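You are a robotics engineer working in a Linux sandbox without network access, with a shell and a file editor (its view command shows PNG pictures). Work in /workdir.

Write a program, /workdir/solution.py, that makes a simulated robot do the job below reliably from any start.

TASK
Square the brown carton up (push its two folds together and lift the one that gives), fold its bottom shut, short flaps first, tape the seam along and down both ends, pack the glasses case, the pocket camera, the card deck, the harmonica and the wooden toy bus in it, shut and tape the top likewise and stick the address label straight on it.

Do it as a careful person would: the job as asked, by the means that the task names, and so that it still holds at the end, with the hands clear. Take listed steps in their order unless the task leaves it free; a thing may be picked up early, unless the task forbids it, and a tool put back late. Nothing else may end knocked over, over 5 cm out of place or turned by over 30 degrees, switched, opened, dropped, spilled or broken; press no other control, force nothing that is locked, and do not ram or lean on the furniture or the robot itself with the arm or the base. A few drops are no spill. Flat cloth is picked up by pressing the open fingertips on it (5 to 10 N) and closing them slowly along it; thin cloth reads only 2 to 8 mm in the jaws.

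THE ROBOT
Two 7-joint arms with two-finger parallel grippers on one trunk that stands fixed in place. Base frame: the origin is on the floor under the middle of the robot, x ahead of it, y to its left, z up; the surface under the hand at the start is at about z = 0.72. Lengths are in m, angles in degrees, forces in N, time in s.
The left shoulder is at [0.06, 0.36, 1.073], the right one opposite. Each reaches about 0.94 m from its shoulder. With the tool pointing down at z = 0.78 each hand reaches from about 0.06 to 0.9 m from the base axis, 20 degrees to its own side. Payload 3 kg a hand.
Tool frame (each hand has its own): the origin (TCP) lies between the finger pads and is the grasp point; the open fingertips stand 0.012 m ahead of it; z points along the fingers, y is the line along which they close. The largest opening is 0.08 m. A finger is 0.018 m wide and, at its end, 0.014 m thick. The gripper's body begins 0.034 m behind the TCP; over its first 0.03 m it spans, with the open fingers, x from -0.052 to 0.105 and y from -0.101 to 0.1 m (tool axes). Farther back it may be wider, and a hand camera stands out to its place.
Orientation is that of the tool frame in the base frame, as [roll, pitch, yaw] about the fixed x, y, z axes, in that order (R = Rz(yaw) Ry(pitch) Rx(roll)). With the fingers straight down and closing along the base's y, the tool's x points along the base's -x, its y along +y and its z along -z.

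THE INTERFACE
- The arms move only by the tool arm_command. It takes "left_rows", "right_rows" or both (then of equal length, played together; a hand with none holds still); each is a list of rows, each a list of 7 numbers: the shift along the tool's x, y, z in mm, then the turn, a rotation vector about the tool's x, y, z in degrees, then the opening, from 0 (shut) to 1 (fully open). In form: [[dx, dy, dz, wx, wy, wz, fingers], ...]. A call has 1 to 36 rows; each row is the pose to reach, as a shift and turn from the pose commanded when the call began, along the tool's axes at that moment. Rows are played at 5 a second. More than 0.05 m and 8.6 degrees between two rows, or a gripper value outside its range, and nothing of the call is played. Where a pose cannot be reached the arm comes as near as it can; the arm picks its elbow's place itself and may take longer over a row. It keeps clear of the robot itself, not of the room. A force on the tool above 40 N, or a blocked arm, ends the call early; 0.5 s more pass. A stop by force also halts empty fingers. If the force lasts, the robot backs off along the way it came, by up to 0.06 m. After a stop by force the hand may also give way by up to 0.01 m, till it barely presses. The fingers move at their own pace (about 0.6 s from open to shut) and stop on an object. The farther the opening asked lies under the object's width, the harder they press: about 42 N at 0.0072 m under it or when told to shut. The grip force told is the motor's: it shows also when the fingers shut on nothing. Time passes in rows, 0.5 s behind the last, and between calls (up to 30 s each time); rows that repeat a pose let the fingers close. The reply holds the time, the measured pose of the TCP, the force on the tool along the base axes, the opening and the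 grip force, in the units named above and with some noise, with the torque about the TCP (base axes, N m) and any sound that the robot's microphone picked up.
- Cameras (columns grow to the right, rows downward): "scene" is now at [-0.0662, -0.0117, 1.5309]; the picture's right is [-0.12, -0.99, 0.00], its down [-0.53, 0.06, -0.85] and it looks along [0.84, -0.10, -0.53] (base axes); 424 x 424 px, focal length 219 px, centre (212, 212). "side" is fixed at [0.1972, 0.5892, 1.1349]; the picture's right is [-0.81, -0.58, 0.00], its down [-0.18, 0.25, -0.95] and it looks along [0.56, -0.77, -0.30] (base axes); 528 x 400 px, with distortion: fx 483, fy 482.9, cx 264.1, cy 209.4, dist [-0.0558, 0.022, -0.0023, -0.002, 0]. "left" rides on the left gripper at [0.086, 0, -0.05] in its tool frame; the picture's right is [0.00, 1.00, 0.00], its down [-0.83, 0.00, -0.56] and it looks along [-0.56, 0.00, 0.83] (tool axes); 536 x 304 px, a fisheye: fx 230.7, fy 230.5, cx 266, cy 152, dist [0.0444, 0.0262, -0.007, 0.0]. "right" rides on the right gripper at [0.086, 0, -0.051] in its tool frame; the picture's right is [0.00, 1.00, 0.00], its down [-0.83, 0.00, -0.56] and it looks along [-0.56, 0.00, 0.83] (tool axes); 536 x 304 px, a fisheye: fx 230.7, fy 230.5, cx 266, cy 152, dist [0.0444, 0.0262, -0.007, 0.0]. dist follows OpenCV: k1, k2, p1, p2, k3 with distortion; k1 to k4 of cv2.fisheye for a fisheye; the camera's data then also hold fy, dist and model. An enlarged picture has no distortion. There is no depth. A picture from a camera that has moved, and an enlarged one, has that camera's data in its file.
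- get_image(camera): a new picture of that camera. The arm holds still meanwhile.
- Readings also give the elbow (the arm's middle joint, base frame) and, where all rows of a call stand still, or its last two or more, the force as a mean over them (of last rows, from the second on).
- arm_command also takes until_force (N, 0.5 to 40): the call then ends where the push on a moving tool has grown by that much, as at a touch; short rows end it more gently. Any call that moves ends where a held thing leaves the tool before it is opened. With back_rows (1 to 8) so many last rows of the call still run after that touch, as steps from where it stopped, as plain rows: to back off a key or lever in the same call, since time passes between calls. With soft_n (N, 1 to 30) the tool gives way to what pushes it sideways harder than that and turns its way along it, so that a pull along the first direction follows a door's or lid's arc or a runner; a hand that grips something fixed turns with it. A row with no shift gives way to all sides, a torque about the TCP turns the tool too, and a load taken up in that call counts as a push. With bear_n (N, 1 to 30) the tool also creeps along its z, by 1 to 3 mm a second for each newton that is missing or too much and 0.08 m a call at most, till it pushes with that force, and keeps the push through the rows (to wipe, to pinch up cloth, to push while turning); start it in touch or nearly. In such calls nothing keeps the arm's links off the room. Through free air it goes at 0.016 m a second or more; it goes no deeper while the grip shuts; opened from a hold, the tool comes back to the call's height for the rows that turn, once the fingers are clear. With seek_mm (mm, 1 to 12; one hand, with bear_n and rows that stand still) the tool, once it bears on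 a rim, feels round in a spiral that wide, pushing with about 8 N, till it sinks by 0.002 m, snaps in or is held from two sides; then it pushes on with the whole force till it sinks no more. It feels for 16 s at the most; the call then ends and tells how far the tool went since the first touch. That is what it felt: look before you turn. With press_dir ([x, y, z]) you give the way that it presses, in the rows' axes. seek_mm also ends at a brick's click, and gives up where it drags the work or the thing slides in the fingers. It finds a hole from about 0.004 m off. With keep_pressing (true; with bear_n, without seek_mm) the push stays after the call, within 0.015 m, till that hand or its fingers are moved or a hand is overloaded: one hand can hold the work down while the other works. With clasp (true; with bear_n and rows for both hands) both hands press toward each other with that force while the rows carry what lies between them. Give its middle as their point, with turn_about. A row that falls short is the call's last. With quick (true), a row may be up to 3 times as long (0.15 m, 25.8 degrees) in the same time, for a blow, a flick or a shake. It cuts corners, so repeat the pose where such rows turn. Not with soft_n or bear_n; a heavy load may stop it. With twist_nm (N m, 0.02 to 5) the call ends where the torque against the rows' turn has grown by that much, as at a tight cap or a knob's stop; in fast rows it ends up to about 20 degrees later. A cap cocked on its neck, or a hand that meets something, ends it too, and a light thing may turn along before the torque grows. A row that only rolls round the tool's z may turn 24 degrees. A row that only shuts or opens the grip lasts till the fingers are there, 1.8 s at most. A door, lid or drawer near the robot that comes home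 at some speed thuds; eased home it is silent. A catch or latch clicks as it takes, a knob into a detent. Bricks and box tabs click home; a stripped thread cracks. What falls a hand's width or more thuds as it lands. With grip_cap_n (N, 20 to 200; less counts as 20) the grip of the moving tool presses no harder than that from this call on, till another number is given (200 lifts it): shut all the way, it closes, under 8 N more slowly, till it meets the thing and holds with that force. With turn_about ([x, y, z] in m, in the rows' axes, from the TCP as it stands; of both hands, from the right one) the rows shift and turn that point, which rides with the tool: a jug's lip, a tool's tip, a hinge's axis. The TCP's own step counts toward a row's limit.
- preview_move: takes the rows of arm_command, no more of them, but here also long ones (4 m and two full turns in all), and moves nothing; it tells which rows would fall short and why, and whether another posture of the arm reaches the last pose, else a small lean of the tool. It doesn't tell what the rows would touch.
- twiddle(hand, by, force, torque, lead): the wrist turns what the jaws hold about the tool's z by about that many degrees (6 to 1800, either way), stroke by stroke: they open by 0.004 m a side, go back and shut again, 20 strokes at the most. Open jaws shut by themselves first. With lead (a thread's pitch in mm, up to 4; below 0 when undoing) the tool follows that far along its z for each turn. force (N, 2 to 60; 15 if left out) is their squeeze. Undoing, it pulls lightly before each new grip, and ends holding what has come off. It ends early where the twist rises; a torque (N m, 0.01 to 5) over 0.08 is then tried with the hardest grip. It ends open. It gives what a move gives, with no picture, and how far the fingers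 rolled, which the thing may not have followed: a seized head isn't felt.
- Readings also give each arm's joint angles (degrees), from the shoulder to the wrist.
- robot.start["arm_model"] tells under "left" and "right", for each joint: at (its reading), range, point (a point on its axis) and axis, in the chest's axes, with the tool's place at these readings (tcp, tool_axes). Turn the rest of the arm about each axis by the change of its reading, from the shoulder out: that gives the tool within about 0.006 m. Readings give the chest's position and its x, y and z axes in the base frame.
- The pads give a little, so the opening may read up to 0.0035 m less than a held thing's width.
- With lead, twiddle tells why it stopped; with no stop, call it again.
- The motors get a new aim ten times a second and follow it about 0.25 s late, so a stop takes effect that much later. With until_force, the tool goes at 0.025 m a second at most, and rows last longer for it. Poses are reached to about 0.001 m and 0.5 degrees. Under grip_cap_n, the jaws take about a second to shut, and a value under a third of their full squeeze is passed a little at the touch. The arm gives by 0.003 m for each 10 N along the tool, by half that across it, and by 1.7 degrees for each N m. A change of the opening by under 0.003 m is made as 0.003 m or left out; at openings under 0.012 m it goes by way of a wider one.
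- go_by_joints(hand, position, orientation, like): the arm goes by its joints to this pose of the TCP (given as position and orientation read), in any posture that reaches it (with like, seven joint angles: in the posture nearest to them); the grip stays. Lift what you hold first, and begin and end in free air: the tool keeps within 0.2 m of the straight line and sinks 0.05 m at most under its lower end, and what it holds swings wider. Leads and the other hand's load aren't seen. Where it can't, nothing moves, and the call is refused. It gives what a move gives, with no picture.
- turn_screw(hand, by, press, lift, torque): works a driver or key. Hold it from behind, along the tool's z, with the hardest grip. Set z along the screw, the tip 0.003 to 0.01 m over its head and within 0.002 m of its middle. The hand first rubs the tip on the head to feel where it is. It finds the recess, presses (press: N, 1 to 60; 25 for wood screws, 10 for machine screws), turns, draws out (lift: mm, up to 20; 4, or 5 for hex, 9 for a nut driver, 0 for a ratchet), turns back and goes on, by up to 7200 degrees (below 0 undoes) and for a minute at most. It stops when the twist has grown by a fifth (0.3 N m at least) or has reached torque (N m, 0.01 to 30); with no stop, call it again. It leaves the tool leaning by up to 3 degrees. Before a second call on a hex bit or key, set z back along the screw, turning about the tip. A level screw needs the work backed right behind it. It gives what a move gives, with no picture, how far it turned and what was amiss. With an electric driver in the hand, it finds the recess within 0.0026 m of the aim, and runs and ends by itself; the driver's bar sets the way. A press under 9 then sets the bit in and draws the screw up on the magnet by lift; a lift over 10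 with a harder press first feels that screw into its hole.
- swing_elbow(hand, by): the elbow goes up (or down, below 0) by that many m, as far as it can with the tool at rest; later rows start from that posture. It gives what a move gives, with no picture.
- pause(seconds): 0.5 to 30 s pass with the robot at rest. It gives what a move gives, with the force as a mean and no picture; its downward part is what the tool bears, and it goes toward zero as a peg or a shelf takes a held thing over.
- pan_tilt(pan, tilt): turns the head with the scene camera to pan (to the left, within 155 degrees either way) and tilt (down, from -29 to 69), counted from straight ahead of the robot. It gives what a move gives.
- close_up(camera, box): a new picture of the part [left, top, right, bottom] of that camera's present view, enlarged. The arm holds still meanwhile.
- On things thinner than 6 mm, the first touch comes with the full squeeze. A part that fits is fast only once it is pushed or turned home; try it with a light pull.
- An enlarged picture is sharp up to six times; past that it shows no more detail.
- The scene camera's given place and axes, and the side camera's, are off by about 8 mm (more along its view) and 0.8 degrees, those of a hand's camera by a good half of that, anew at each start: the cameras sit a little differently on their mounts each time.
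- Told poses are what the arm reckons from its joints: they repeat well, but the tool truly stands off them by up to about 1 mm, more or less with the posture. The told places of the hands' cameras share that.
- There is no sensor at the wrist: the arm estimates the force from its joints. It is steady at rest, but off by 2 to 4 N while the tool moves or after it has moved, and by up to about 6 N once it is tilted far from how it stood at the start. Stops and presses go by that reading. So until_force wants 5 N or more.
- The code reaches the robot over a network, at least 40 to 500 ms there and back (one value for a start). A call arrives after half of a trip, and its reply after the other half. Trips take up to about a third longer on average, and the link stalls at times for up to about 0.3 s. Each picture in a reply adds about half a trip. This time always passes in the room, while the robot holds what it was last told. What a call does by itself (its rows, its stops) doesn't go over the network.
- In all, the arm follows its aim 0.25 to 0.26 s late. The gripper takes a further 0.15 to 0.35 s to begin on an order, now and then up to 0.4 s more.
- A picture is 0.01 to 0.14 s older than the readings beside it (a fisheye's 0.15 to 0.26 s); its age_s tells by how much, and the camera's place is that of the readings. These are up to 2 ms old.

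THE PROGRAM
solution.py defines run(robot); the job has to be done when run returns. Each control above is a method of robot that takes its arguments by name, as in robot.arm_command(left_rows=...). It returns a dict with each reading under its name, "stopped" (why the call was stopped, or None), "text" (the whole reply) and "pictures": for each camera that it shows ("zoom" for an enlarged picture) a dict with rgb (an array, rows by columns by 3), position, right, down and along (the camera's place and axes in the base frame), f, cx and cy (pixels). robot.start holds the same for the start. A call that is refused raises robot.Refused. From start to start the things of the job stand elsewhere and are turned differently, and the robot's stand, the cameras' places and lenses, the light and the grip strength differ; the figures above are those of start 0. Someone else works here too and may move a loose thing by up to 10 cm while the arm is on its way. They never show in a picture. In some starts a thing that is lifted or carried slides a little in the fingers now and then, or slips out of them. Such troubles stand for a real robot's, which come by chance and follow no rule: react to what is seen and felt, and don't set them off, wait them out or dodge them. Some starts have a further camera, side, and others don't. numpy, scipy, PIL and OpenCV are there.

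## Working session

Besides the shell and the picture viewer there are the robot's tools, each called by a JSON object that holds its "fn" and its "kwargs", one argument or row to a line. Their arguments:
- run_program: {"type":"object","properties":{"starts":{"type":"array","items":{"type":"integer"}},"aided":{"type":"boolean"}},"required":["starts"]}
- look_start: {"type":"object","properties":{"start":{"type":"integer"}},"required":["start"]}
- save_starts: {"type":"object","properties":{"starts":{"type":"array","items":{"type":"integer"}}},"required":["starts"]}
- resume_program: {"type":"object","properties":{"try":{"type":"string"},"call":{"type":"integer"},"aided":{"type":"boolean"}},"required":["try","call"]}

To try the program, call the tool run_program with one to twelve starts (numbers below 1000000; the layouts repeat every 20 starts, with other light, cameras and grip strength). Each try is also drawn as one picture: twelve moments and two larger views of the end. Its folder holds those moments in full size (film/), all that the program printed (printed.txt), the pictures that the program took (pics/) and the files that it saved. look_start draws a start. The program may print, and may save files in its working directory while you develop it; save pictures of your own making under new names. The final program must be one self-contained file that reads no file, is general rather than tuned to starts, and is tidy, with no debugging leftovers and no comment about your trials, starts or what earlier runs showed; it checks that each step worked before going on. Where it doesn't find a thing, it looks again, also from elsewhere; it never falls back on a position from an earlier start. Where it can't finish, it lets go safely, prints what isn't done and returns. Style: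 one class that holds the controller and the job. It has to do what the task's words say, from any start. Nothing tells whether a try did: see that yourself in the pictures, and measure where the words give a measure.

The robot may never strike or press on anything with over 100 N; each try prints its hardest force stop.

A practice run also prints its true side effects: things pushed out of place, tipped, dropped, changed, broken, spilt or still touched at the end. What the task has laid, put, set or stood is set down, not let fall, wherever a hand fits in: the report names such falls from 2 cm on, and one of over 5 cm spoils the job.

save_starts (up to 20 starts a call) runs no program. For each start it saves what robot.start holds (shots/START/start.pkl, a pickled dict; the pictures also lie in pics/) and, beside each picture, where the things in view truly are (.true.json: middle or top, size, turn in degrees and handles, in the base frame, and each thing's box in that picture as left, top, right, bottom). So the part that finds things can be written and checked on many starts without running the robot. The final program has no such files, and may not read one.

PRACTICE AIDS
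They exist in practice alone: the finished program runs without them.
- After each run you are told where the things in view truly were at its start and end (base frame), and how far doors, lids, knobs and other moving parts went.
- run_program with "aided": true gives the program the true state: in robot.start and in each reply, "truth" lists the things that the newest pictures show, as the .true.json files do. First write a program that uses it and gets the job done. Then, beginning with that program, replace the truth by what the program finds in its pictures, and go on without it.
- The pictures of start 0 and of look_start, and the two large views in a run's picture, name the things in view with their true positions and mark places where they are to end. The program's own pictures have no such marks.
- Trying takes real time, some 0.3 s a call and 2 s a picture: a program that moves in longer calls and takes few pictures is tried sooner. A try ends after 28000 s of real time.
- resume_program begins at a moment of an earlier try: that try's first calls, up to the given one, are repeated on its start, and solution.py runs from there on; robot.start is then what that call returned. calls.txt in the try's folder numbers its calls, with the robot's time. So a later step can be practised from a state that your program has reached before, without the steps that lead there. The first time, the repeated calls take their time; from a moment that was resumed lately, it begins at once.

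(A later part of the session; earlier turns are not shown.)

```bash
cd /workdir; sed -n 1,420p w/src/d_job.py
```

```text
# --------------------------------------------------------------------------------------------- job

class CartonJob:
    """Drives both arms through the job and looks at the work before and after each step."""

    def __init__(self, robot):
        self.robot, self.reading, self.sounds = robot, robot.start, []
        self.pose = {hand: self.measured(hand) for hand in HANDS}
        self.camera_error = {camera: np.zeros(6) for camera in CAMERAS}
        self.scene = self.board = self.carton = None
        self.floor, self.form, self.places, self.packed = 0.72, "lying", {}, []

    def steps(self):
        return [("find the work", self.survey),
                ("square the carton up", self.square_up),
                ("stand it bottom up", self.stand_up),
                ("fold the short bottom flaps", self.fold_short_flaps),
                ("turn it for taping", lambda: self.turn_to(TAPE_PLACE)),
                ("fold the long bottom flaps", self.fold_long_flaps),
                ("tape the bottom", self.tape_seam),
                ("set it upright", self.turn_over),
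                ("spread its long flaps", self.spread_long_flaps),
                ("turn it for packing", lambda: self.turn_to(PACK_PLACE)),
                *[("pack the " + name, lambda name=name: self.pack(name)) for name in GOODS],
                ("fold the short top flaps", self.fold_short_flaps),
                ("turn it for taping", lambda: self.turn_to(TAPE_PLACE)),
                ("fold the long top flaps", self.fold_long_flaps),
                ("tape the top", self.tape_seam),
                ("stick the label on", self.stick_label),
                ("take the hands away", self.park)]

    def run(self):
        steps = self.steps()
        for number, (_, step) in enumerate(steps):
            try:
                step()
            except (RuntimeError, self.robot.Refused) as trouble:
                print("Gave up (%s). Not done: %s." % (trouble, "; ".join(name for name, _ in steps[number:])))
                self.back_off()
                return
        print("The carton is packed, taped and labelled.")

    def until(self, done, act, look=None, tries=3):
        """Act and look till the work is done; an attempt that meets trouble is broken off."""
        reason = "it didn't work"
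        for _ in range(tries):
            if done():
                return
            try:
                act()
            except RuntimeError as trouble:
                reason = trouble
                print("Trying again:", trouble)
                self.back_off()
            (look or self.see_carton)()
        if not done():
            raise RuntimeError(reason)

    # Motion. A pose is the TCP's position, the tool's axes and the opening from 0 to 1.

    def measured(self, hand):
        turn = Rotation.from_euler("xyz", self.reading[hand + "_orientation"], degrees=True).as_matrix()
        return np.array(self.reading[hand + "_position"], float), turn, min(1.0, self.gap(hand) / 0.08)

    def gap(self, hand):
        return self.reading[hand + "_finger_gap"]

    def force(self, hand):
        return np.array(self.reading[hand + "_contact_force"], float)

    def wait(self, seconds=0.5):
        self.reading = self.robot.pause(seconds=seconds)

    def move(self, left=None, right=None, step=0.04, turn=8.0, **options):
        """Run one hand or both together to a pose or through a list of poses, by so much a row at most."""
        tables = {hand: np.array([np.r_[p, split_turn(hand, axes), opening] for p, axes, opening in
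                                  [self.pose[hand], *(keys if isinstance(keys, list) else [keys])]])
                  for hand, keys in zip(HANDS, (left, right)) if keys is not None}
        change = np.diff(np.array(list(tables.values())), axis=1)
        counts = np.maximum(np.linalg.norm(change[..., :3], axis=-1) / step,
                            (np.linalg.norm(change[..., 3:6], axis=-1) + np.abs(change[..., 6])) / turn).max(0)
        counts = np.maximum(np.ceil(counts - 1e-6), 1).astype(int)
        paths = {hand: [(row[:3], join_turn(row[3:7]), end[7]) for start, end, n in zip(table, table[1:], counts)
                        for row in np.linspace(start, end, n + 1)[1:]] for hand, table in tables.items()}
        for first in range(0, counts.sum(), 36):
            self.play({hand: path[first:first + 36] for hand, path in paths.items()}, options)

    def play(self, paths, options):
        """One arm command. Raises RuntimeError where it is stopped or falls short."""
        rows = {}
        for hand, path in paths.items():
            origin, axes, _ = self.pose[hand]
            rows[hand + "_rows"] = [np.r_[(p - origin) @ axes * 1000, Rotation.from_matrix(axes.T @ turn).as_rotvec(
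                degrees=True), opening].tolist() for p, turn, opening in path]
        self.reading = self.robot.arm_command(**rows, **options)
        lines = self.reading["text"].split("\n")
        self.sounds += [word.strip(",.;") for line in lines if line.startswith("heard") for word in line.split()]
        trouble = self.reading["stopped"] or next((line for line in lines if "short by" in line), None)
        for hand, path in paths.items():
            self.pose[hand] = (*self.measured(hand)[:2], path[0][2]) if trouble else path[-1]
        if trouble:
            raise RuntimeError(trouble)

    def move_together(self, pairs, **options):
        """Run both hands through a list of pairs of poses."""
        self.move([pair[0] for pair in pairs], [pair[1] for pair in pairs], **options)

    def move_hand(self, hand, keys, **options):
        self.move(**{hand: keys}, **options)

    def shift(self, hand, by, **options):
        self.move_hand(hand, moved(self.pose[hand], by), **options)

    def set_fingers(self, hand, opening, rows=4, **options):
        self.move_hand(hand, [moved(self.pose[hand], opening=opening)] * rows, **options)

    def settle(self):
        """Come to rest in free air, and make sure that the hands are where they are thought to be."""
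        self.wait()
        for hand in HANDS:
            (position, turn, opening), (found, found_turn, _) = self.pose[hand], self.measured(hand)
            twist = np.degrees(Rotation.from_matrix(turn.T @ found_turn).magnitude())
            if np.linalg.norm(self.force(hand)) < 8 and (np.linalg.norm(found - position) > 0.003 or twist > 1.5):
                self.pose[hand] = found, found_turn, opening

    def parked(self, hand):
        return np.array([0.54, -0.18 + 0.46 * SIDE[hand], 1.1]), rz(-30 * SIDE[hand]) @ DOWN, 1.0

    def park(self):
        self.move(*map(self.parked, HANDS))

    def back_off(self):
        """Ease the fingers open, draw each hand back along its own axis and lift it."""
        for hand in HANDS:
            for stage in range(3):
                position, turn, opening = self.pose[hand]
                target = [(position, turn, min(1.0, self.gap(hand) / 0.08 + 0.12)),
                          (position - turn[:, 2] * 0.04, turn, opening),
                          (at(position, max(position[2], self.carton_top() + 0.06)), turn, opening)][stage]
                try:
                    self.move_hand(hand, [target] * 3, step=0.02)
                except (RuntimeError, self.robot.Refused):
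                    pass

    # Looking.

    def look(self, camera, centre=None, size=None):
        """A calibrated view, without the hands; the scene camera's is enlarged to a size about a centre."""
        if centre is None:
            picture = self.robot.get_image(camera=camera)["pictures"][camera]
        else:
            half = size / 2 * self.scene["focal"][0] / np.linalg.norm(centre - self.scene["eye"])
            box = np.clip(np.tile(project(self.scene, centre), 2) + [-half, -half, half, half], 0,
                          min(self.scene["green"].shape))
            picture = self.robot.close_up(camera=camera, box=[int(v) for v in box])["pictures"]["zoom"]
        view = corrected(make_view(camera, picture), self.camera_error[camera])
        for hand in HANDS:
            position, turn, opening = self.measured(hand)
            view["blind"] += placed(hand_solids(opening)[:3 if hand == camera else None], position, turn)
            if camera == "scene":
                elbow = np.array(self.reading[hand + "_elbow"])
                forearm = stretch(hand, position, turn)[1] - elbow
                view["blind"] += placed([block(0.15, 0.15, -0.05, 0.45, bevel=0.04)], elbow, frame(forearm, UP))
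        return view

    def survey(self):
        """Find the board, calibrate the cameras on it and on the flat carton, and find the other things."""
        self.move(*[(at(self.pose[hand][0], 1.08), self.pose[hand][1], 1.0) for hand in HANDS])
        self.move(*[moved(self.parked(hand), [0, 0.08 * SIDE[hand], -0.05]) for hand in HANDS])
        for pan in (-14, 15, -45):
            self.reading = self.robot.pan_tilt(pan=pan, tilt=42)
            self.wait()
            self.scene = self.look("scene")
            views = [self.look("scene", at(0.76 * heading(pan), self.floor), 1.25)]
            self.board = find_board(views, self.floor)
            if self.board is not None:
                break
        else:
            raise RuntimeError("no work board in sight")
        for x, left, right, z, yaw, tilt in ((0.66, 0.31, -0.24, 1.0, 0, 12), (0.72, 0.33, -0.29, 0.99, -80, 5),
                                             (0.65, 0.31, -0.27, 0.94, 0, 32), (0.69, 0.25, -0.25, 0.98, 75, 18)):
            self.move(*[(np.array([x, self.board[1] + y, z]), grasp_turn(yaw * SIDE[hand], tilt), 1.0)
                        for hand, y in zip(HANDS, (left, right))])
            self.settle()
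            views += [self.look(hand) for hand in HANDS]
        self.study(views)

    def study(self, views):
        self.board, self.floor, self.carton, self.camera_error, share = calibrate(views, self.board, self.floor)
        views = [corrected(view, self.camera_error[view["camera"]]) for view in views[1:]]
        for name in [*GOODS, "tape gun", "label"]:
            self.find(name, views, self.board, (0.26, 0.55))

    def find(self, name, views, centre, reach):
        place = find_thing(views, name, centre, reach, self.floor, self.carton_solids())
        if place is not None:
            self.places[name] = place
        return place is not None

    def carton_solids(self):
        return carton_body(self.form, self.carton, self.floor)

    def carton_top(self):
        return self.floor + (2 * WALL_SHORT if self.form == "lying" else MIDDLE[self.form] + CREASE_LONG + FLAP)

    def crease(self, height=CREASE_LONG):
        """The point over the carton's middle that is level with its upper creases."""
        return at(self.carton, self.floor + MIDDLE[self.form] + height)

    def viewpoint(self, hand):
        return at(self.carton, self.carton_top() + 0.1) + [-0.02, 0.17 * SIDE[hand], 0], rz(-90 * SIDE[hand]) @ DOWN, 1.0

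    def see_carton(self):
        """Look at the carton with both hands and the head, and bring its form and values up to date."""
        self.move(*map(self.viewpoint, HANDS))
        self.settle()
        views = [self.look(hand) for hand in HANDS] + [self.look("scene", at(self.carton, self.floor + 0.1), 0.56)]
        self.judge_carton(views)
        return views

    def judge_carton(self, views):
        raise NotImplementedError

    def near(self, place, distance=0.025, angle=7):
        return np.linalg.norm(self.carton[:2] - place[:2]) < distance and abs(wrap(self.carton[2] - place[2])) < angle

    def face(self, direction):
        """Of the two ways along the carton, reckon with the one nearer to a direction."""
        if cos(self.carton[2] - direction) < 0:
            self.carton[4:] = np.roll(self.carton[4:], 2)
        self.carton[2] = wrap(self.carton[2], direction)
        return heading(self.carton[2]), heading(self.carton[2] + 90)

    # Squaring up and turning over.

    def square_up(self):
        self.see_carton()
        self.until(lambda: self.carton[3] > 78, self.push_folds)

    def push_folds(self):
        """Push the two folds together, lift the right one, and bend the walls past square for a while."""
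        corner, axes = self.carton[3], rz(self.carton[2])
        table = np.array([(2, 31, 0, 0, 0, 0), (5, 28, 0, 0, 0, 0), (10, 22, 1, 0, 0, 0), (17, 18, 2, 0, 0, 3),
                          (25, 14, 3, 0.008, 0, 8), (35, 11, 3, 0.025, 0, 16), (45, 10, 3, 0.045, 8, 25),
                          (55, 10, 3, 0.065, 16, 33), (65, 11, 3, 0.085, 25, 40), (75, 12, 3, 0.095, 32, 44),
                          (86, 12, 3, 0.095, 35, 45)])
        first = [np.interp(corner, table[:, 0], column) for column in table.T]
        fold = at(self.carton, 0) + axes @ [-0.037, HALF_LONG + HALF_SHORT * cos(corner) + first[3], 0]

        def fingers(angle, push, lift, slide, left_lean, right_lean):
            """Both shut hands at a corner angle, with a push along the short wall and a lift across it."""
            force = np.array([0, push * cos(angle) + lift * sin(angle), lift * cos(angle) - push * sin(angle)])
            left_turn, right_turn = rx(-left_lean) @ rz(-90) @ DOWN, rx(-right_lean) @ rz(90) @ DOWN
            stop = force[1] * np.interp(angle, [25, 35, 86], [1, 0.6, 0.3]) / 1800
            left = np.array([0, 0.009 + 0.004 * sin(2 * left_lean) - stop,
                             0.012 * cos(left_lean) + 0.009 * sin(left_lean) + np.interp(angle, [25, 50], [0.002, 0.006])])
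            right = (np.array([0, -2 * (HALF_LONG + HALF_SHORT * cos(angle)), CARD + 2 * HALF_SHORT * sin(angle)])
                     + right_turn @ [0.009 + 0.003 * sin(min(angle, 90)), 0, -0.0045] + force / [1800, 1800, 3000])
            return [(at(fold, self.floor) + axes @ (p - [0, slide, 0]), axes @ turn, 0.0)
                    for p, turn in ((left, left_turn), (right, right_turn))]

        def beside():
            return [moved(pose, axes @ [0, 0.011 * SIDE[hand], 0])
                    for hand, pose in zip(HANDS, fingers(corner, 0, 0, *first[3:]))]

        self.move(*[moved(pose, UP * 0.05) for pose in beside()])
        self.move(*[moved(pose, UP * 0.003) for pose in beside()], step=0.01, until_force=12)
        if corner < 5:
            self.move(*[[moved(pose, UP * -0.005)] * 3 for pose in beside()], step=0.002)
            self.touch_floor()
        self.move(*beside())
        self.move(*fingers(*first), step=0.0025)
        rest = table[table[:, 0] > corner + 1]
        self.move_together([fingers(*row) for row in tween([first, *rest], 36 * len(rest) // 10)])
        self.move(right=[fingers(angle, 13, 3, *table[-1, 3:])[1] for angle in (88, 90, 92)])
        self.move(left=[moved(self.pose["left"], by) for by in ([0, 0.025, 0.02], [0, 0.04, 0.06], [0, 0.2, 0.18])])
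        self.move(right=[fingers(angle, np.interp(angle, [92, 100, 120, 135], [13, 11, 6, 2]), 3, *table[-1, 3:])[1]
                         for angle in range(93, 136, 2)])
        self.wait(30)
        self.move(right=[fingers(angle, 0, 0, *table[-1, 3:])[1] for angle in range(130, 79, -5)])
        self.shift("right", [0, -0.03, 0.04])
        self.carton[:2], self.carton[3] = (fold + axes @ [0.037, -table[-1, 3] - HALF_LONG, 0])[:2], 88

    def touch_floor(self):
        """Take the board's height from the fingertips that are pressed on it."""
        felt = [self.measured(hand)[0][2] - 0.012 for hand in HANDS if self.force(hand)[2] > 4]
        if felt:
            self.floor = float(np.mean(felt))

    def roll(self, direction, half, height, angles, place, form):
        """Clasp the carton between the open hands, roll it about the line between them and set it down."""
        def clasp(centre, direction, angle, standoff):
            slope, poses = 12 * np.clip(cos(angle) / cos(45), -1, 1), []
            spoke = about(heading(direction), angle) @ -UP
            for hand in HANDS:
                inward = -SIDE[hand] * heading(direction)
                reach = half + standoff + 0.012 * cos(slope) + 0.009 * sin(slope)
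                poses.append((centre - inward * reach, frame(inward * cos(slope) + spoke * sin(slope),
                                                             inward * sin(slope) - spoke * cos(slope)), 0.9))
            return poses

        first, last = angles
        start, lifted, squeeze = at(self.carton, self.floor + height), self.floor + 0.191, -0.0065
        middle = HALF_SHORT + CARD if self.form == "lying" else MIDDLE[self.form]
        final = wrap(place[2], 90, 90)
        end = at(place, self.floor + MIDDLE[form] + 0.001) + about(heading(final), last - first) @ UP * (height - middle)
        self.move_together([clasp(at(start, lifted + 0.08), direction, max(first, -90), 0.06),
                            clasp(at(start, lifted + 0.01), direction, first, 0.04)])
        self.move(*clasp(start, direction, first, 0.02), step=0.02)
        self.move(*clasp(start, direction, first, squeeze), step=0.004)
        self.wait()
        if min(self.force(hand) @ heading(direction) * SIDE[hand] for hand in HANDS) < 4:
            raise RuntimeError("the carton is not between the hands")
        self.move(*clasp(at(start, lifted), direction, first, squeeze), step=0.02)
        self.move_together([clasp(at(row, lifted), *row[2:], squeeze) for row in tween(
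            [(*start[:2], direction, first), (*end[:2], final, last)], (last - first) // 6)], turn=8.5)
        self.move(*clasp(end + UP * 0.007, final, last, squeeze), step=0.02)
        self.move(*clasp(end, final, last, squeeze), step=0.002)
        self.move(*clasp(end, final, last, 0.02), step=0.006)
        self.form, self.carton = form, np.r_[place, self.carton[3], 0, 0, 0, 0]
        self.move(*clasp(at(end, self.carton_top() + 0.04), final, last, 0.06))

    def stand_up(self):
        self.until(lambda: self.form == "inverted",
                   lambda: self.roll(self.carton[2] + 90, WALL_LONG + CARD / 2, 0.111, (-45, 45), FOLD_PLACE, "inverted"))

    def turn_over(self):
        self.see_carton()
        self.face(0)
        self.until(lambda: self.form == "upright",
                   lambda: self.roll((self.carton[2] + FLIP_PLACE[2]) / 2 + 90, WALL_SHORT + CARD / 2, 0.111, (-180, 0), FLIP_PLACE, "upright"))

    def turn_to(self, place):
        self.until(lambda: self.near(place), lambda: self.swing(place))

    def swing(self, place):
        """Pinch a standing flap and carry the carton round by it, or drag it when it is packed."""
        by_long = self.carton[[5, 7]].max() > 45
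        side = wrap(self.carton[2] + 90, 240) if by_long else wrap(self.carton[2], 120)
        turned = wrap(place[2] - self.carton[2])
        radius, height = (WALL_SHORT, CREASE_LONG) if by_long else (WALL_LONG, CREASE_SHORT)
        fold = self.carton[4 + round((side - self.carton[2] - 90) / 90) % 4]
        lift = 0.0 if self.packed else 0.04 if self.form == "inverted" else 0.012
        start, end = self.crease(height), at(place, self.crease(height)[2])

        def pinch(part, opening, fold=0.0, raised=0.0):
            direction = side + turned * part
            position = (start + (end - start) * part + heading(direction) * (radius - 0.065 * sin(fold))
                        + UP * (0.065 * cos(fold) + raised))
            return position, rz(direction - (270 if by_long else 90)) @ DOWN, opening

        wide = 0.45 + abs(fold) / 140
        self.move(self.parked("left"), pinch(0, wide, fold, 0.08))
        self.move(right=pinch(0, wide, fold), step=0.02, until_force=10)
        self.move(right=[pinch(0, wide / 2 * (1 - k / 8), fold * (1 - k / 8)) for k in range(9)] + [pinch(0, 0.0)] * 4,
                  grip_cap_n=20)
        self.move(right=pinch(0, 0.0, 0, lift), step=0.012)
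        self.move(right=[pinch(part, 0.0, 0, lift) for part in np.linspace(0, 1, 19)])
        self.move(right=pinch(1, 0.0), step=0.007)
        self.move(right=[pinch(1, 0.2)] * 3 + [pinch(1, 0.2 + 0.05 * k, fold * k / 6) for k in range(1, 7)])
        self.shift("right", UP * 0.06)
        self.carton[:3] = *place[:2], self.carton[2] + turned

    # Flaps.

    def fold_short_flaps(self):
        self.until(lambda: self.carton[[5, 7]].min() > 72, self.press_short_flaps)

    def press_short_flaps(self):
        """One finger of each hand folds a short flap and holds it well inside, so that it stays down."""
        along, across = self.face(90)

        def fingers(inward, height):
            poses = []
            for hand in HANDS:
                out = along * SIDE[hand]
                turn = frame(-out * sin(15) - UP * cos(15),
                             across * cos(15) + (out * cos(15) - UP * sin(15)) * sin(15))
                tip = self.crease(CREASE_SHORT) + out * (HALF_LONG - inward) + UP * height - across * 0.005
                poses.append((tip - turn @ [0, -0.047 * np.sign(turn[:, 1] @ out), 0.012], turn, 1.0))
            return poses

        self.move(*fingers(-0.04, 0.12))
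        self.move(*fingers(-0.025, 0.058), step=0.02, until_force=10)
        self.move_together([fingers(*row) for row in tween(
            [(-0.025, 0.058), (-0.012, 0.056), (0.002, 0.055), (0.017, 0.05), (0.028, 0.04), (0.034, 0.028),
             (0.038, 0.014), (0.038, 0.002), (0.038, -0.008)], 16)])
        deep = [(0.037, -0.022), (0.035, -0.027), (0.034, -0.03)] if self.packed else [(0.037, -0.025), (0.031, -0.035)]
        self.move_together([fingers(*key) for key in deep], step=0.0035)
        self.wait(30 if self.packed else 15)
        self.move(*fingers(0.03, 0.11), step=0.03)
        self.carton[[5, 7]] = 85

    def spread_long_flaps(self):
        self.until(lambda: self.carton[[4, 6]].max() < -22, self.bend_long_flaps)

    def bend_long_flaps(self):
        """Bend the long flaps outward by their edges, to make room for the hand."""
        along, across = self.face(0)

        def fingers(angle, standoff=0.0):
            poses = []
            for hand in HANDS:
                out, turn = across * SIDE[hand], grasp_turn(self.carton[2] + 90 * SIDE[hand], 55)
                edge = (self.crease() - along * 0.03 * SIDE[hand] + out * (HALF_SHORT + FLAP * sin(angle))
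                        + UP * FLAP * cos(angle))
                poses.append((edge + turn @ [0.009 + standoff, 0, 0.005], turn, 0.0))
            return poses

        start = max(-self.carton[[4, 6]].max(), 0)
        self.move(*[moved(pose, UP * 0.04) for pose in fingers(start, 0.015)])
        self.move_together([fingers(start, 0.015)] + [fingers(angle) for angle in np.linspace(start, 68, 13)])
        self.wait()
        self.move_together([fingers(angle, 0.003) for angle in range(68, 15, -10)] + [fingers(15, 0.03)])
        self.carton[[4, 6]] = -36

    def fold_long_flaps(self):
        self.until(lambda: self.carton[[4, 6]].min() > 82, self.press_long_flaps, self.see_held_carton)
```

```bash
cd /workdir; sed -n 420,760p w/src/d_job.py
```

```text
        self.until(lambda: self.carton[[4, 6]].min() > 82, self.press_long_flaps, self.see_held_carton)

    def press_long_flaps(self):
        """Fold both long flaps at once; the left hand ends astride the seam and holds them shut."""
        along, across = self.face(0)
        turns = {"left": grasp_turn(self.carton[2] + 135, 45), "right": grasp_turn(self.carton[2] + 115, -48)}

        def finger(hand, offset, radius, angle, press, opening=0.0):
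            out = across * SIDE[hand]
            normal = out * cos(angle) + UP * sin(angle)
            point = (self.crease() + along * offset + out * (WALL_SHORT - radius * sin(angle))
                     + UP * radius * cos(angle) + normal * CARD / 2)
            return touching(point, normal, turns[hand], press, opening)

        def fingers(angle, press):
            return (finger("left", -0.045, 0.068, angle, press),
                    finger("right", -0.035, np.interp(angle, [50, 90], [0.068, 0.045]), angle, press))

        start = min(self.carton[[4, 6]].min() - 4, 0)
        self.move(*[moved(pose, UP * 0.11) for pose in fingers(start, -0.022)])
        self.move(*fingers(start, -0.022), step=0.02)
        self.move_together([fingers(angle, np.interp(angle, [-20, 0, 30, 80, 90], [-0.006, 0, 0.002, 0.002, 0.004]))
                            for angle in np.linspace(start, 90, int((90 - start) / 4))])
        self.move(left=[finger("left", -0.045 - 0.006 * k, 0.068 + 0.0027 * k, 90, 0.004, 0.125 * k) for k in range(1, 6)])
        self.shift("right", [0, -0.03, 0.05])
        self.shift("left", UP * -0.004)
        self.carton[4:] = 90

    def far_viewpoint(self):
        along, across = self.face(0)
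        return self.crease() + along * 0.13 - across * 0.1 + UP * 0.1, rz(self.carton[2] + 160) @ DOWN, 1.0

    def see_held_carton(self):
        """Look at the carton with the right hand from two places while the left holds it."""
        if self.force("left")[2] < 5:
            return self.see_carton()
        views = []
        for pose in (moved(self.viewpoint("right"), [-0.02, -0.02, -0.05]), self.far_viewpoint()):
            self.move(right=pose)
            self.wait()
            views.append(self.look("right"))
        views += [self.look("left"), self.look("scene", at(self.carton, self.floor + 0.1), 0.56)]
        self.judge_carton(views)
        return views

    # Tape.

    def tape_seam(self):
        home = self.take_gun()
        try:
            self.draw_tape()
        finally:
            self.put_gun_back(home)
        self.check_tape()

    def take_gun(self):
        """Take the tape gun by its handle, and return the pose in which it lay."""
        def grip():
            place = self.places["tape gun"]
            return at(place, self.floor + GUN_GRIP_HEIGHT), grasp_turn(place[2], -20), 0.7

        for _ in range(4):
            self.move(right=(at(self.places["tape gun"], 1.02) + [0.05, 0.0, 0], grasp_turn(65, 12), 1.0))
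            self.approach("right", "tape gun", grip, 0.12)
            try:
                self.move(right=moved(grip(), UP * 0.012), step=0.02, until_force=10)
                self.move(right=grip(), step=0.003)
                self.set_fingers("right", 0.0, 6, grip_cap_n=200)
                self.shift("right", UP * 0.04, step=0.01)
                if 0.015 < self.gap("right") < 0.03:
                    return grip()
            except RuntimeError as trouble:
                print("Trying again:", trouble)
            self.move(right=[moved(grip(), UP * 0.01), moved(grip(), UP * 0.12)], step=0.02)
        raise RuntimeError("no hold on the tape gun")

    def gun_pose(self, along, height, tilt, aside=0.0):
        """The right hand's pose with the roller so far toward the robot from the top's middle, and so high."""
        travel = -heading(self.carton[2])
        handle, blade = travel * sin(tilt) - UP * cos(tilt), -travel * cos(tilt) - UP * sin(tilt)
        gun = np.column_stack([handle, blade, np.cross(handle, blade)])
        roller = self.crease(CREASE_LONG + CARD / 2) + travel * along + UP * height + [0, -aside, 0]
        return roller - gun @ GUN_ROLLER, gun @ grasp_turn(0, -20), 0.0

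    def roll_gun(self, keys, step=0.006):
        poses = []
        for a, b in zip(keys, keys[1:]):
            count = int(np.ceil(max(np.hypot(b[0] - a[0], b[1] - a[1]) / step, abs(b[2] - a[2]) / 3)))
            poses += [self.gun_pose(*row) for row in tween([a, b], count)]
        self.move(right=poses)

    def draw_tape(self):
        """Roll one strip up the far end, along the seam and down the near end, where it is cut."""
        along, across = self.face(0)
        tail = -0.0425 if self.packed else -0.05
        self.move(right=[moved(self.pose["right"], [-0.02, 0.02, 0.2]), self.gun_pose(-0.13, 0.08, -25, 0.15),
                         self.gun_pose(-0.14, 0.03, 0)])
        self.see_gun()
        self.roll_gun([(-0.14, 0.03, 0), (-0.133, tail, 10)], 0.015)
        self.roll_gun([(-0.133, tail, 10), (-0.115, tail, 10)], 0.003)
        self.roll_gun([(-0.115, tail, 10), (-0.115, -0.005, 10), (-0.117, 0.004, 10), (-0.113, 0.008, 5),
                       (-0.105, 0.008, 0), (-0.01, 0.008, -10)])
        hold = touching(self.crease(CREASE_LONG + CARD / 2) + across * 0.055, UP, grasp_turn(self.carton[2] + 95, 50),
                        0.005, 0.9)
        self.move(left=[moved(self.pose["left"], UP * 0.025), moved(hold, UP * 0.025)])
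        self.move(left=hold, step=0.005)
        self.roll_gun([(-0.01, 0.008, -10), (0.07, 0.008, -20), (0.108, 0.008, -35), (0.113, 0.008, -55),
                       (0.122, 0.007, -62), (0.128, 0, -66), (0.128, -0.008, -68), (0.119, -0.01, -68)])
        self.roll_gun([(0.119, -0.01, -68), (0.119, tail, -68)])
        self.roll_gun([(0.119, tail, -68), (0.135, tail, -68)])
        self.roll_gun([(0.135, tail, -68), (0.135, 0.03, -55), (0.13, 0.09, -35)], 0.02)
        self.move(right=self.gun_pose(0.08, 0.09, -35, 0.15))
        self.move(left=[moved(hold, [0, 0.03, 0.05]), self.parked("left")])

    def see_gun(self):
        self.wait()
        return self.look("scene", self.pose["right"][0] - UP * 0.1, 0.4)

    def put_gun_back(self, home):
        self.move(right=[moved(home, [-0.02, 0.02, 0.24], 0.0), moved(home, UP * 0.1, 0.0)])
        self.move(right=moved(home, UP * 0.02, 0.0), step=0.02)
        self.move(right=moved(home, UP * 0.001, 0.0), step=0.004)
        self.set_fingers("right", 0.7)
        self.move(right=[moved(home, [-0.02, 0, 0.12]), moved(home, [-0.02, 0.1, 0.27])])

    def check_tape(self):
        self.move(right=self.far_viewpoint())
        self.wait()
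        return [self.look("right"), self.look("scene", self.crease(0.03), 0.32)]

    # The goods.

    def obstacles(self, but):
        return self.carton_solids() + [solid for name, place in self.places.items() if name != but
                                       for solid in obstacle(name, place, self.floor)]

    def approach(self, hand, name, grasp, distance):
        """Look for a thing from here, then from just before its grasp, till it is found where it was."""
        earlier = None
        for _ in range(4):
            self.wait()
            view, before = self.look(hand), self.places[name]
            if not self.find(name, [view], before, 0.22):
                self.search(name)
                view = None
            elif earlier and np.linalg.norm(self.places[name][:2] - before[:2]) < 0.012:
                self.find(name, [earlier, view], before, 0.1)
                return
            earlier = view
            pose = grasp()
            self.move_hand(hand, moved(pose, -pose[1][:, 2] * distance / 2 + UP * distance / 2))
        raise RuntimeError("the %s is not where it was seen" % name)

    def search(self, name):
        raise RuntimeError("the %s is not in sight" % name)

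    def plan_grasp(self, hand, name, place, obstacles):
        """The most upright grasp that is in reach and clear of everything else, or None."""
        good = GOODS[name]
        opening = min(1.0, (good["size"][1] + 0.03) / 0.08)
        points, options = edge_points(hand_solids(opening)), []
        tilts, skews = ([15], [0]) if hand == "right" else ([15, 0, 30, 45, -20], [0, 12, -12, 24, -24, 29, -29])
        for flip, tilt, skew, lean in product((0, 180), tilts, skews, {0, 4, -4, 8, -8, good["lean"], -good["lean"]}):
            direction = wrap(place[2], 90 * SIDE[hand]) + flip + skew
            turn = grasp_turn(direction, tilt, lean)
            height = max(good["grasp"], 0.003 - (points @ turn[2]).min())
            position = at(place, self.floor + height) + heading(direction) * 0.02 * sin(tilt) * (hand == "left")
            length = max(stretch(hand, position + UP * rise, turn)[0] for rise in (0, 0.07))
            if length < 0.712 and abs(split_turn(hand, turn)[3] + 30 * SIDE[hand]) < 155:
                cost = abs(lean) + abs(tilt - 15) / 4 + abs(skew) / 2 + flip / 60 + 600 * max(length - 0.695, 0)
                options.append((cost, position, turn))
        best, least = None, np.inf
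        for cost, position, turn in sorted(options, key=lambda option: option[0]):
            if cost < least and clearance(stretch(hand, position, turn)[1][None], obstacles) > 0.075:
                room = min(clearance(points @ turn.T + position + UP * rise, obstacles) for rise in (0, 0.03, 0.07))
                cost += 2500 * max(0.006 - room, 0)
                if room > 0 and cost < least:
                    best, least = (position, turn, opening), cost
        return best

    def pick(self, hand, name):
        """Grasp one of the goods and lift it; returns the grasp's pose."""
        def grasp():
            pose = self.plan_grasp(hand, name, self.places[name], self.obstacles(name))
            if pose is None:
                raise RuntimeError("no clear grasp on the " + name)
            return pose

        pose = grasp()
        self.move_hand(hand, within_reach(hand, (at(pose[0], self.floor + 0.26), pose[1], 1.0)))
        self.approach(hand, name, grasp, 0.11)
        pose = grasp()
        self.move_hand(hand, moved(pose, UP * 0.055))
        self.move_hand(hand, pose, step=0.01, until_force=10)
        self.set_fingers(hand, 0.0, 7, grip_cap_n=20)
        self.shift(hand, UP * 0.06, step=0.012)
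        if abs(self.gap(hand) - GOODS[name]["size"][1]) > 0.012:
            self.move_hand(hand, moved(pose, UP * 0.002, 0.0), step=0.012, until_force=10)
            raise RuntimeError("no proper hold on the " + name)
        return pose

    def bring_over(self, name):
        """The left hand sets a thing down where the right hand can take it."""
        obstacles, width = self.obstacles(name), GOODS[name]["size"][1]
        front = self.board[0] - self.board[3] / 2 + width / 2 + 0.008
        spots = [np.array([front + x, y, 90.0]) for x in np.arange(0, 0.2, 0.01) for y in np.arange(0.0, 0.2, 0.01)]
        for spot in sorted(spots, key=lambda spot: np.hypot(spot[0] - 0.58, spot[1] - 0.09)):
            if (clearance(edge_points(obstacle(name, spot, self.floor + 0.002)), obstacles) > 0.02
                    and self.plan_grasp("right", name, spot, obstacles)):
                break
        else:
            raise RuntimeError("no room to hand the %s over" % name)
        position, turn, opening = self.pick("left", name)
        swing = rz(wrap(spot[2] - np.degrees(np.arctan2(turn[1, 1], turn[0, 1])) + 90))
        end = at(spot, position[2] + 0.001) + swing @ at(position[:2] - self.places[name][:2], 0), swing @ turn, 0.0
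        self.move(left=moved(end, UP * 0.06))
        self.move(left=moved(end, UP * 0.008), step=0.012, until_force=12)
        self.move(left=end, step=0.004)
        self.set_fingers("left", opening)
        self.shift("left", UP * 0.08)
        self.places[name] = spot

    def pack(self, name):
        def attempt():
            if not self.plan_grasp("right", name, self.places[name], self.obstacles(name)):
                self.move(right=self.parked("right"))
                self.bring_over(name)
            self.move(left=moved(self.parked("left"), [0, 0.16, -0.08]))
            self.lay_in(name, self.pick("right", name)[0][2] - self.floor)

        self.until(lambda: name in self.packed, attempt, tries=5)

    def lay_in(self, name, grasp_height):
        """Lay the held thing across the carton; those that lie at its ends are tipped in and pushed home."""
        good, along = GOODS[name], self.face(90)[0]
        tip, laid = good["tip"], good["laid"] + grasp_height - good["grasp"]

        def inside(lean, height, opening, offset=0.0):
            position = self.crease(CARD / 2 - CREASE_SHORT) + along * (offset - 0.0785 * sin(lean)) + UP * height
            return position, rz(self.carton[2] - 90) @ rx(-lean) @ ry(15) @ DOWN, opening

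        self.shift("right", UP * 0.03)
        self.see_held(name)
        self.move(right=[(at(self.pose["right"][0], inside(0, 0.25, 0)[0][2]), *self.pose["right"][1:]),
                         inside(0, 0.25, 0.0), inside(0, 0.2, 0.0)])
        self.move(right=inside(0, max(laid + 0.012, 0.08), 0.0), step=0.015, until_force=12)
        self.move(right=inside(tip, laid + 0.012, 0.0), step=0.012, turn=4)
        self.move(right=inside(tip, laid, 0.0), step=0.004)
        opening = min(1.0, (self.gap("right") + 0.013) / 0.08)
        self.set_fingers("right", opening)
        self.packed.append(name)
        del self.places[name]
        self.move(right=inside(tip, laid + 0.03, opening), step=0.015)
        if tip:
            end = -np.sign(tip)
            self.move(right=[inside(0, 0.085, opening)] + [inside(0, 0.085, 0.0)] * 3 + [inside(11 * end, 0.06, 0.0)])
            self.move(right=inside(11 * end, 0.031, 0.0), step=0.008)
            self.move(right=[inside(11 * end * (1 - k), 0.031, k, 0.002 * end * k) for k in np.linspace(0.1, 1, 10)])
            self.move(right=[inside(0, 0.031, 1.0, 0.002 * end), inside(0, 0.085, 0.8)])
        self.move(right=inside(0, 0.16, 0.8), step=0.025)
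        self.see_inside()
        self.move(right=inside(0, 0.25, 1.0))

    def see_held(self, name):
        self.wait()
        return self.look("right")

    def see_inside(self):
        self.wait()
        return self.look("right")

    # The label.

    def stick_label(self):
        self.see_carton()
        self.peel_label()
        self.lay_label()
        self.check_label()

    def label_pose(self, hinge, direction, angle, gap, depth=0.019):
        """The right hand with its lower finger under the label's end, bent up by an angle about a hinge."""
        turn = rz(direction) @ ry(-33) @ rz(90) @ DOWN
        edge = (hinge + (UP * sin(angle) - heading(direction) * cos(angle)) * LABEL_LENGTH / 3
                - heading(direction + 90) * LABEL_PINCH)
        return edge + turn[:, 2] * (depth - 0.012) + turn[:, 1] * np.sign(turn[2, 1]) * gap / 2, turn, gap / 0.08

    def peel_label(self):
        """Get a finger under the label's free end, bend it up, pinch it and lift the label off."""
        def pose(angle=0.0, gap=0.04):
            place = self.places["label"]
            hinge = at(place, self.floor + LABEL_HEIGHT) - heading(place[2]) * (LABEL_LENGTH / 6)
            return self.label_pose(hinge, place[2], angle, gap, 0.017)

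        self.move(self.parked("left"), (at(self.places["label"], 1.0) - [0.03, 0, 0], grasp_turn(45, 8), 1.0))
        self.approach("right", "label", pose, 0.12)
        back = heading(self.places["label"][2]) * -0.012
        self.move(right=moved(pose(), back + UP * 0.04))
        self.move(right=moved(pose(), back - UP * 0.004), step=0.01, until_force=10)
        self.move(right=moved(pose(), UP * -0.004), step=0.004)
        self.move(right=[pose(angle, np.interp(angle, [0, 30, 57], [0.04, 0.025, 0.013]))
                         for angle in np.linspace(0, 57, 11)])
        self.move(right=[pose(57, gap) for gap in (0.009, 0.005, 0.002, 0, 0, 0, 0)], grip_cap_n=20)
        self.shift("right", UP * 0.04, step=0.005)
        self.shift("right", [-0.03, 0, 0.12], step=0.012)

    def lay_label(self):
        """Lay the label along one top flap, far end first, and press it down all over."""
        along, across = self.face(0)
        direction = self.carton[2]
        centre = self.crease(CREASE_LONG + CARD / 2) - along * 0.025 + across * 0.04

        def pose(angle, gap=0.0):
            hinge = (centre + along * LABEL_LENGTH / 2 + UP * 0.001
                     + (UP * sin(angle) - along * cos(angle)) * LABEL_LENGTH * 2 / 3)
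            return self.label_pose(hinge, direction, 57, gap)

        def finger(offset, aside, lean):
            return touching(centre + along * offset + across * aside, UP, grasp_turn(direction + 95, lean), 0.003)

        self.move(right=moved(pose(65), UP * 0.04))
        self.see_held("label")
        self.move(right=moved(pose(65), UP * 0.01), step=0.01)
        self.move(right=[pose(angle) for angle in np.linspace(65, 0, 15)])
        hold = finger(0.047, 0.022, 65)
        self.move(left=[moved(hold, across * 0.08 + UP * 0.1), moved(hold, UP * 0.02)])
        self.move(left=hold, step=0.004)
        self.move(right=[pose(0, gap) for gap in (0.013, 0.013, 0.013, 0.02, 0.02)])
        self.shift("right", self.pose["right"][1][:, 2] * -0.04, step=0.004)
        self.move(right=[moved(self.pose["right"], [0, -0.1, 0.08]), self.parked("right")])
        for offset in (0.038, 0.0, -0.038):
            press = finger(offset, 0.0, 45)
            self.move(left=[moved(self.pose["left"], UP * 0.025), moved(press, UP * 0.025)])
            self.move(left=[press] * 3, step=0.005)
        self.shift("left", UP * 0.06)

    def check_label(self):
        self.see_carton()


def run(robot):
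    CartonJob(robot).run()
```

```bash
cd /workdir; cat w/dev.py; cat w/lib.py; cat w/mk.py
```

```text
# ======================================================================= development wrapper
import pickle, base64, time, traceback
np.set_printoptions(precision=4, suppress=True, linewidth=200)
NAMES = {'toy bus': 'wooden toy bus', 'tape gun': 'red tape gun', 'label': 'address label'}
LOG = open('log.txt', 'w')
def log(*a): print(*a, file=LOG, flush=True)
def things(t):
    t = t or []; t = t['things'] if isinstance(t, dict) else t
    return {x['name']: x for x in t}
class Spy:
    def __init__(s, robot, calls): s.r, s.start, s.Refused, s.calls, s.truth, s.pic = robot, robot.start, robot.Refused, calls, {}, None
    def __getattr__(s, name):
        def call(**k):
            try: r = getattr(s.r, name)(**k)
            except s.Refused as e: log('REFUSED', name, e); raise
            s.calls += 1
            if r.get('pictures'): s.truth = things(r.get('truth')); s.pic = list(r['pictures'].values())[0]; log(s.calls, name, k.get('camera')); return r
            who = [f.name for f in traceback.extract_stack()[:-1] if f.name not in ('play', 'move', 'move_hand', 'move_together', 'shift', 'wait', 'set_fingers', 'call', '<lambda>')][-1]
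            o = '%d %s%s t=%.0f' % (s.calls, who, ':wait' if name == 'pause' else '', r.get('t', -1))
            for h in HANDS:
                if h + '_position' in r and (h + '_rows' in k or name == 'pause'):
                    o += ' |%s p%s F%s g%.4f' % (h[0], np.round(r[h + '_position'], 4), np.round(r[h + '_contact_force'], 0), r[h + '_finger_gap'])
                    if who in ('roll_gun', 'see_gun'): o += ' T%s' % np.round(r[h + '_torque'], 2)
                    if name != 'pause': o += ' q' + ','.join('%d' % q for q in r[h + '_joint angles'])
            extra = [l for l in r['text'].split('\n') if l and not l.startswith(('t:', 'left_', 'right_', 'chest', 'head pan', 'left joints allow', 'right joints allow', 'stops so far'))]
            log(o + (' ## ' + ' / '.join(extra)[:260] if extra else ''))
            return r
        return call
def true_place(T, name):
    t = T.get(NAMES.get(name, name))
    if not t: return None
    c, yaw = np.array(t['centre']), t['yaw']
    if name == 'tape gun': yaw = wrap(yaw); c = c + rz(yaw) @ [-.048, -.017, 0]
    elif name == 'label': yaw = wrap(yaw, 0, 90)
    else: yaw = wrap(yaw + 90 * (t['size'][0] < t['size'][1]), 90)
    return np.array([c[0], c[1], yaw])
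def true_carton(T, expected, floor):
    g = lambda n: np.array(T['brown carton' + n]['centre']) if 'brown carton' + n in T else None
    F, B, L, R = g(''), g(' back wall'), g(' left wall'), g(' right wall')
    walls = [T[k] for k in ('brown carton left wall', 'brown carton right wall', 'brown carton back wall') if k in T]
    corner = walls[0]['now'] if walls else 90
    if F is None or (B is None and (L is None or R is None)): log('   truth incomplete', [k for k in T if 'carton' in k]); return None, None
    c = (F + B) / 2 if B is not None else (L + R) / 2
    yaw = T['brown carton']['yaw']
    if F[2] < floor + 0.02: return 'lying', np.r_[c[:2], wrap(yaw + 90), corner, 0, 0, 0, 0]
    form = 'inverted' if c[2] > floor + 0.09 else 'upright'
    az = wrap(np.degrees(np.arctan2(*(L - R)[1::-1])) if L is not None and R is not None else yaw, expected[2])
    v = np.r_[c[:2], az, 90, expected[4:]]
    if B is not None:
        d = (B - F) @ rz(az); v[3] = wrap(np.degrees(np.arctan2(d[1], d[0])), 90)
    for n, t in T.items():
        if 'flap' in n and 'carton' in n and 'now' in t and t['pivot'][2] > c[2]:
            d = (np.array(t['pivot']) - c) @ rz(az)
            v[4 + ((1 if d[0] < 0 else 3) if ('left' in n or 'right' in n) else (0 if d[1] > 0 else 2))] = t['now']
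    return form, v
class Dev(CartonJob):
    def __init__(s, robot):
        spy = Spy(robot, CALLS)
        if STATE: s.__dict__.update(pickle.loads(base64.b64decode(STATE))); s.robot = spy
        else: super().__init__(spy); s.serial = 0
        if s.scene is not None: s.scene['green'] = np.zeros(s.scene['shape'], np.float32)
        s.stage = ''
    def steps(s):
        def wrapped(k, name, step):
            def go():
                s.stage = k; log('=====', k, name, 'calls', s.robot.calls)
                d = {a: b for a, b in s.__dict__.items() if a != 'robot'}; d['reading'] = {a: b for a, b in s.reading.items() if a not in ('pictures', 'truth', 'arm_model')}
                if s.scene is not None: d['scene'] = dict(s.scene, rgb=None, green=None, shape=s.scene['green'].shape, blind=[])
                pickle.dump((s.robot.calls, d), open('state_%02d.pkl' % k, 'wb'))
                step()
            return go
        return [(n, wrapped(k, n, f)) for k, (n, f) in enumerate(super().steps()) if FIRST <= k <= LAST]
    def look(s, camera, centre=None, size=None):
        v = super().look(camera, centre, size); v['truth'] = s.robot.truth; v['call'] = s.robot.calls; v['hands'] = {h: s.measured(h) for h in HANDS}; return v
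    def keep(s, tag, views, **k):
        s.serial += 1
        pickle.dump(dict(tag=tag, stage=s.stage, floor=s.floor, form=s.form, carton=s.carton, places=s.places, board=s.board, packed=s.packed,
                         views=[dict(v, rgb=v['rgb'].astype(np.uint8), green=None) for v in views], **k), open('v%03d_%s.pkl' % (s.serial, tag), 'wb'))
        T = {}
        for v in views: T.update(v['truth'])
        return T
    def study(s, views):
        s.keep('survey', views); t = time.process_time(); super().study(views); log('   floor %.4f board' % s.floor, s.board, 'carton', s.carton[:3], '%.1fs' % (time.process_time() - t))
    def touch_floor(s):
        a = s.floor; super().touch_floor(); log('   floor %.4f -> %.4f' % (a, s.floor))
    def find(s, name, views, centre, reach):
        T = {}
        for v in views: T.update(v['truth'])
        if len(views) < 3: s.keep('find', views, name=name, centre=centre, reach=reach)
        t = true_place(T, name)
        if 'things' in TRUE:
            if t is not None: s.places[name] = t
            log('   true', name, t); return name in s.places
        ok = super().find(name, views, centre, reach); p = s.places.get(name)
        log('   found' if ok else '   NOT FOUND', name, p, 'ERR', None if t is None or p is None else np.round([*(p - t)[:2] * 1e3, wrap((p - t)[2])], 1)); return ok
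    def judge_carton(s, views):
        T = s.keep('carton', views); form, v = true_carton(T, s.carton, s.floor) if T else (None, None)
        if 'carton' in TRUE:
            if form: s.form, s.carton = form, v
            log('   true carton', form, v)
        else:
            t = time.process_time(); super().judge_carton(views)
            if form: v = true_carton(T, s.carton, s.floor)[1]
            log('   seen carton', s.form, s.carton, 'ERR', form, None if v is None else np.round((s.carton - v) * [1e3, 1e3, 1, 1, 1, 1, 1, 1], 1), '%.1fs' % (time.process_time() - t))
    def report(s, T, *names):
        for n in names:
            t = T.get(NAMES.get(n, n))
            if t: log('   truth', n, t['centre'], 'yaw', t['yaw'], 'tilt', t['tilt'], t.get('foot_top_z'))
    def see_gun(s):
        v = super().see_gun(); s.report(s.keep('gun', [v]), 'tape gun'); return v
    def check_tape(s):
        v = super().check_tape(); T = s.keep('tape', v); log('   sounds', s.sounds[-20:], [k for k in T if 'tape' in k]); return v
    def see_held(s, name):
        v = super().see_held(name); s.report(s.keep('held', [v], name=name), name); return v
    def see_inside(s):
        v = super().see_inside(); s.report(s.keep('inside', [v]), 'brown carton', *s.packed); return v
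    def check_label(s):
        super().check_label(); s.report(s.robot.truth, 'label', 'brown carton')
def run(robot):
    try: Dev(robot).run()
    except Exception: log(traceback.format_exc()); raise
import pickle,glob,sys,time,warnings
warnings.filterwarnings('ignore')
for _f in sorted(glob.glob('/workdir/w/src/[a-d]_*.py')): exec(compile(open(_f).read(),_f,'exec'))
np.set_printoptions(precision=4,suppress=True,linewidth=180)
def things(t):
    t=t or []; t=t['things'] if isinstance(t,dict) else t
    return {x['name']:x for x in t}
def draw(view,solids,others=(),s=2,crop=None,g=0.8,polarity=1,plain=0.3):
    im=cv2.resize((255*(view['rgb']/255)**g).astype(np.uint8),None,fx=s,fy=s,interpolation=cv2.INTER_CUBIC)
    L=outline(view,solids,others)
    if len(L['points']):
        px=(project(view,L['points'])+0.5)*s-0.5
        for p in px: cv2.circle(im,tuple(int(x) for x in np.round(p)),1,(0,255,255),-1)
        if crop:
            lo=np.maximum(px.min(0)-crop,0).astype(int); hi=(px.max(0)+crop).astype(int); im=im[lo[1]:hi[1],lo[0]:hi[0]]
    return im
def sheet(ims,cols,w=None,out='/workdir/w/v.png'):
    if w: ims=[cv2.resize(i,None,fx=w/max(i.shape[:2]),fy=w/max(i.shape[:2]),interpolation=cv2.INTER_AREA) for i in ims]
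    rows=[ims[i:i+cols] for i in range(0,len(ims),cols)]
    R=[np.hstack([np.pad(i,((0,max(j.shape[0] for j in r)-i.shape[0]+2),(0,2),(0,0))) for i in r]) for r in rows]
    W=max(r.shape[1] for r in R); M=np.vstack([np.pad(r,((0,0),(0,W-r.shape[1]),(0,0))) for r in R]); cv2.imwrite(out,M[...,::-1]); print(M.shape)
def ortho(view,c,reach,z,cell=0.0005,tick=0.01,g=0.8):
    grid,P=plan_of([view],c,reach,z,lambda v:v['green'],cell); im=lookup(view['rgb'],project(view,grid)); im=np.ascontiguousarray((255*(im/255)**g).astype(np.uint8)[::-1,::-1])
    H,W=im.shape[:2]; x1,y1=grid[-1,-1,:2]
    for x in np.arange(-40,41)*tick:
        for y in np.arange(-60,61)*tick:
            r,k=int(round((x1-c[0]-x)/cell)),int(round((y1-c[1]-y)/cell))
            if 0<=r<H and 0<=k<W:
                im[r,k]=(0,255,255)
                if round(x/tick)%5==0 and round(y/tick)%5==0: cv2.circle(im,(k,r),2,(255,0,255),-1)
    return im
def load(f):
    D=pickle.load(open(f,'rb'))
    for v in D['views']:
        v['green']=make_view(v['camera'],dict(rgb=v['rgb'],position=v['eye'],right=v['axes'][:,0],down=v['axes'][:,1],along=v['axes'][:,2],f=1,cx=0,cy=0))['green']; v['rgb']=v['rgb'].astype(np.float32)
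    D['T']={}
    for v in D['views']: D['T'].update(v['truth'])
    D['file']=f.split('runs/')[-1]
    return D
def log(*a): pass
exec('NAMES ='+open('/workdir/w/dev.py').read().split('NAMES =')[1].split('\n')[0])
exec('def true_place'+open('/workdir/w/dev.py').read().split('def true_place')[1].split('class Dev')[0])
#!/usr/bin/env python
"""mk.py [-t carton,things] [-r run stage] [-l last] [-f]  builds solution.py"""
import argparse,glob,pickle,base64
a=argparse.ArgumentParser(); a.add_argument('-t',default=''); a.add_argument('-r',nargs=2); a.add_argument('-l',type=int,default=99); a.add_argument('-f',action='store_true'); a.add_argument('-x'); a=a.parse_args()
src=''.join(open(f).read() for f in sorted(glob.glob('/workdir/w/src/[a-d]_*.py')))
if not a.f:
    state,calls,first='',0,0
    if a.r:
        first=int(a.r[1]); calls,d=pickle.load(open(f'/workdir/runs/{a.r[0]}/state_{first:02d}.pkl','rb')); state=base64.b64encode(pickle.dumps(d)).decode(); print('resume',a.r[0],'call',calls)
    src+=f'\nTRUE={a.t.split(",")!r}; FIRST={first}; LAST={a.l}; CALLS={calls}\nSTATE={state!r}\n'+open('/workdir/w/dev.py').read()+(open(a.x).read() if a.x else '')
open('/workdir/solution.py','w').write(src); compile(src,'solution.py','exec')
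```

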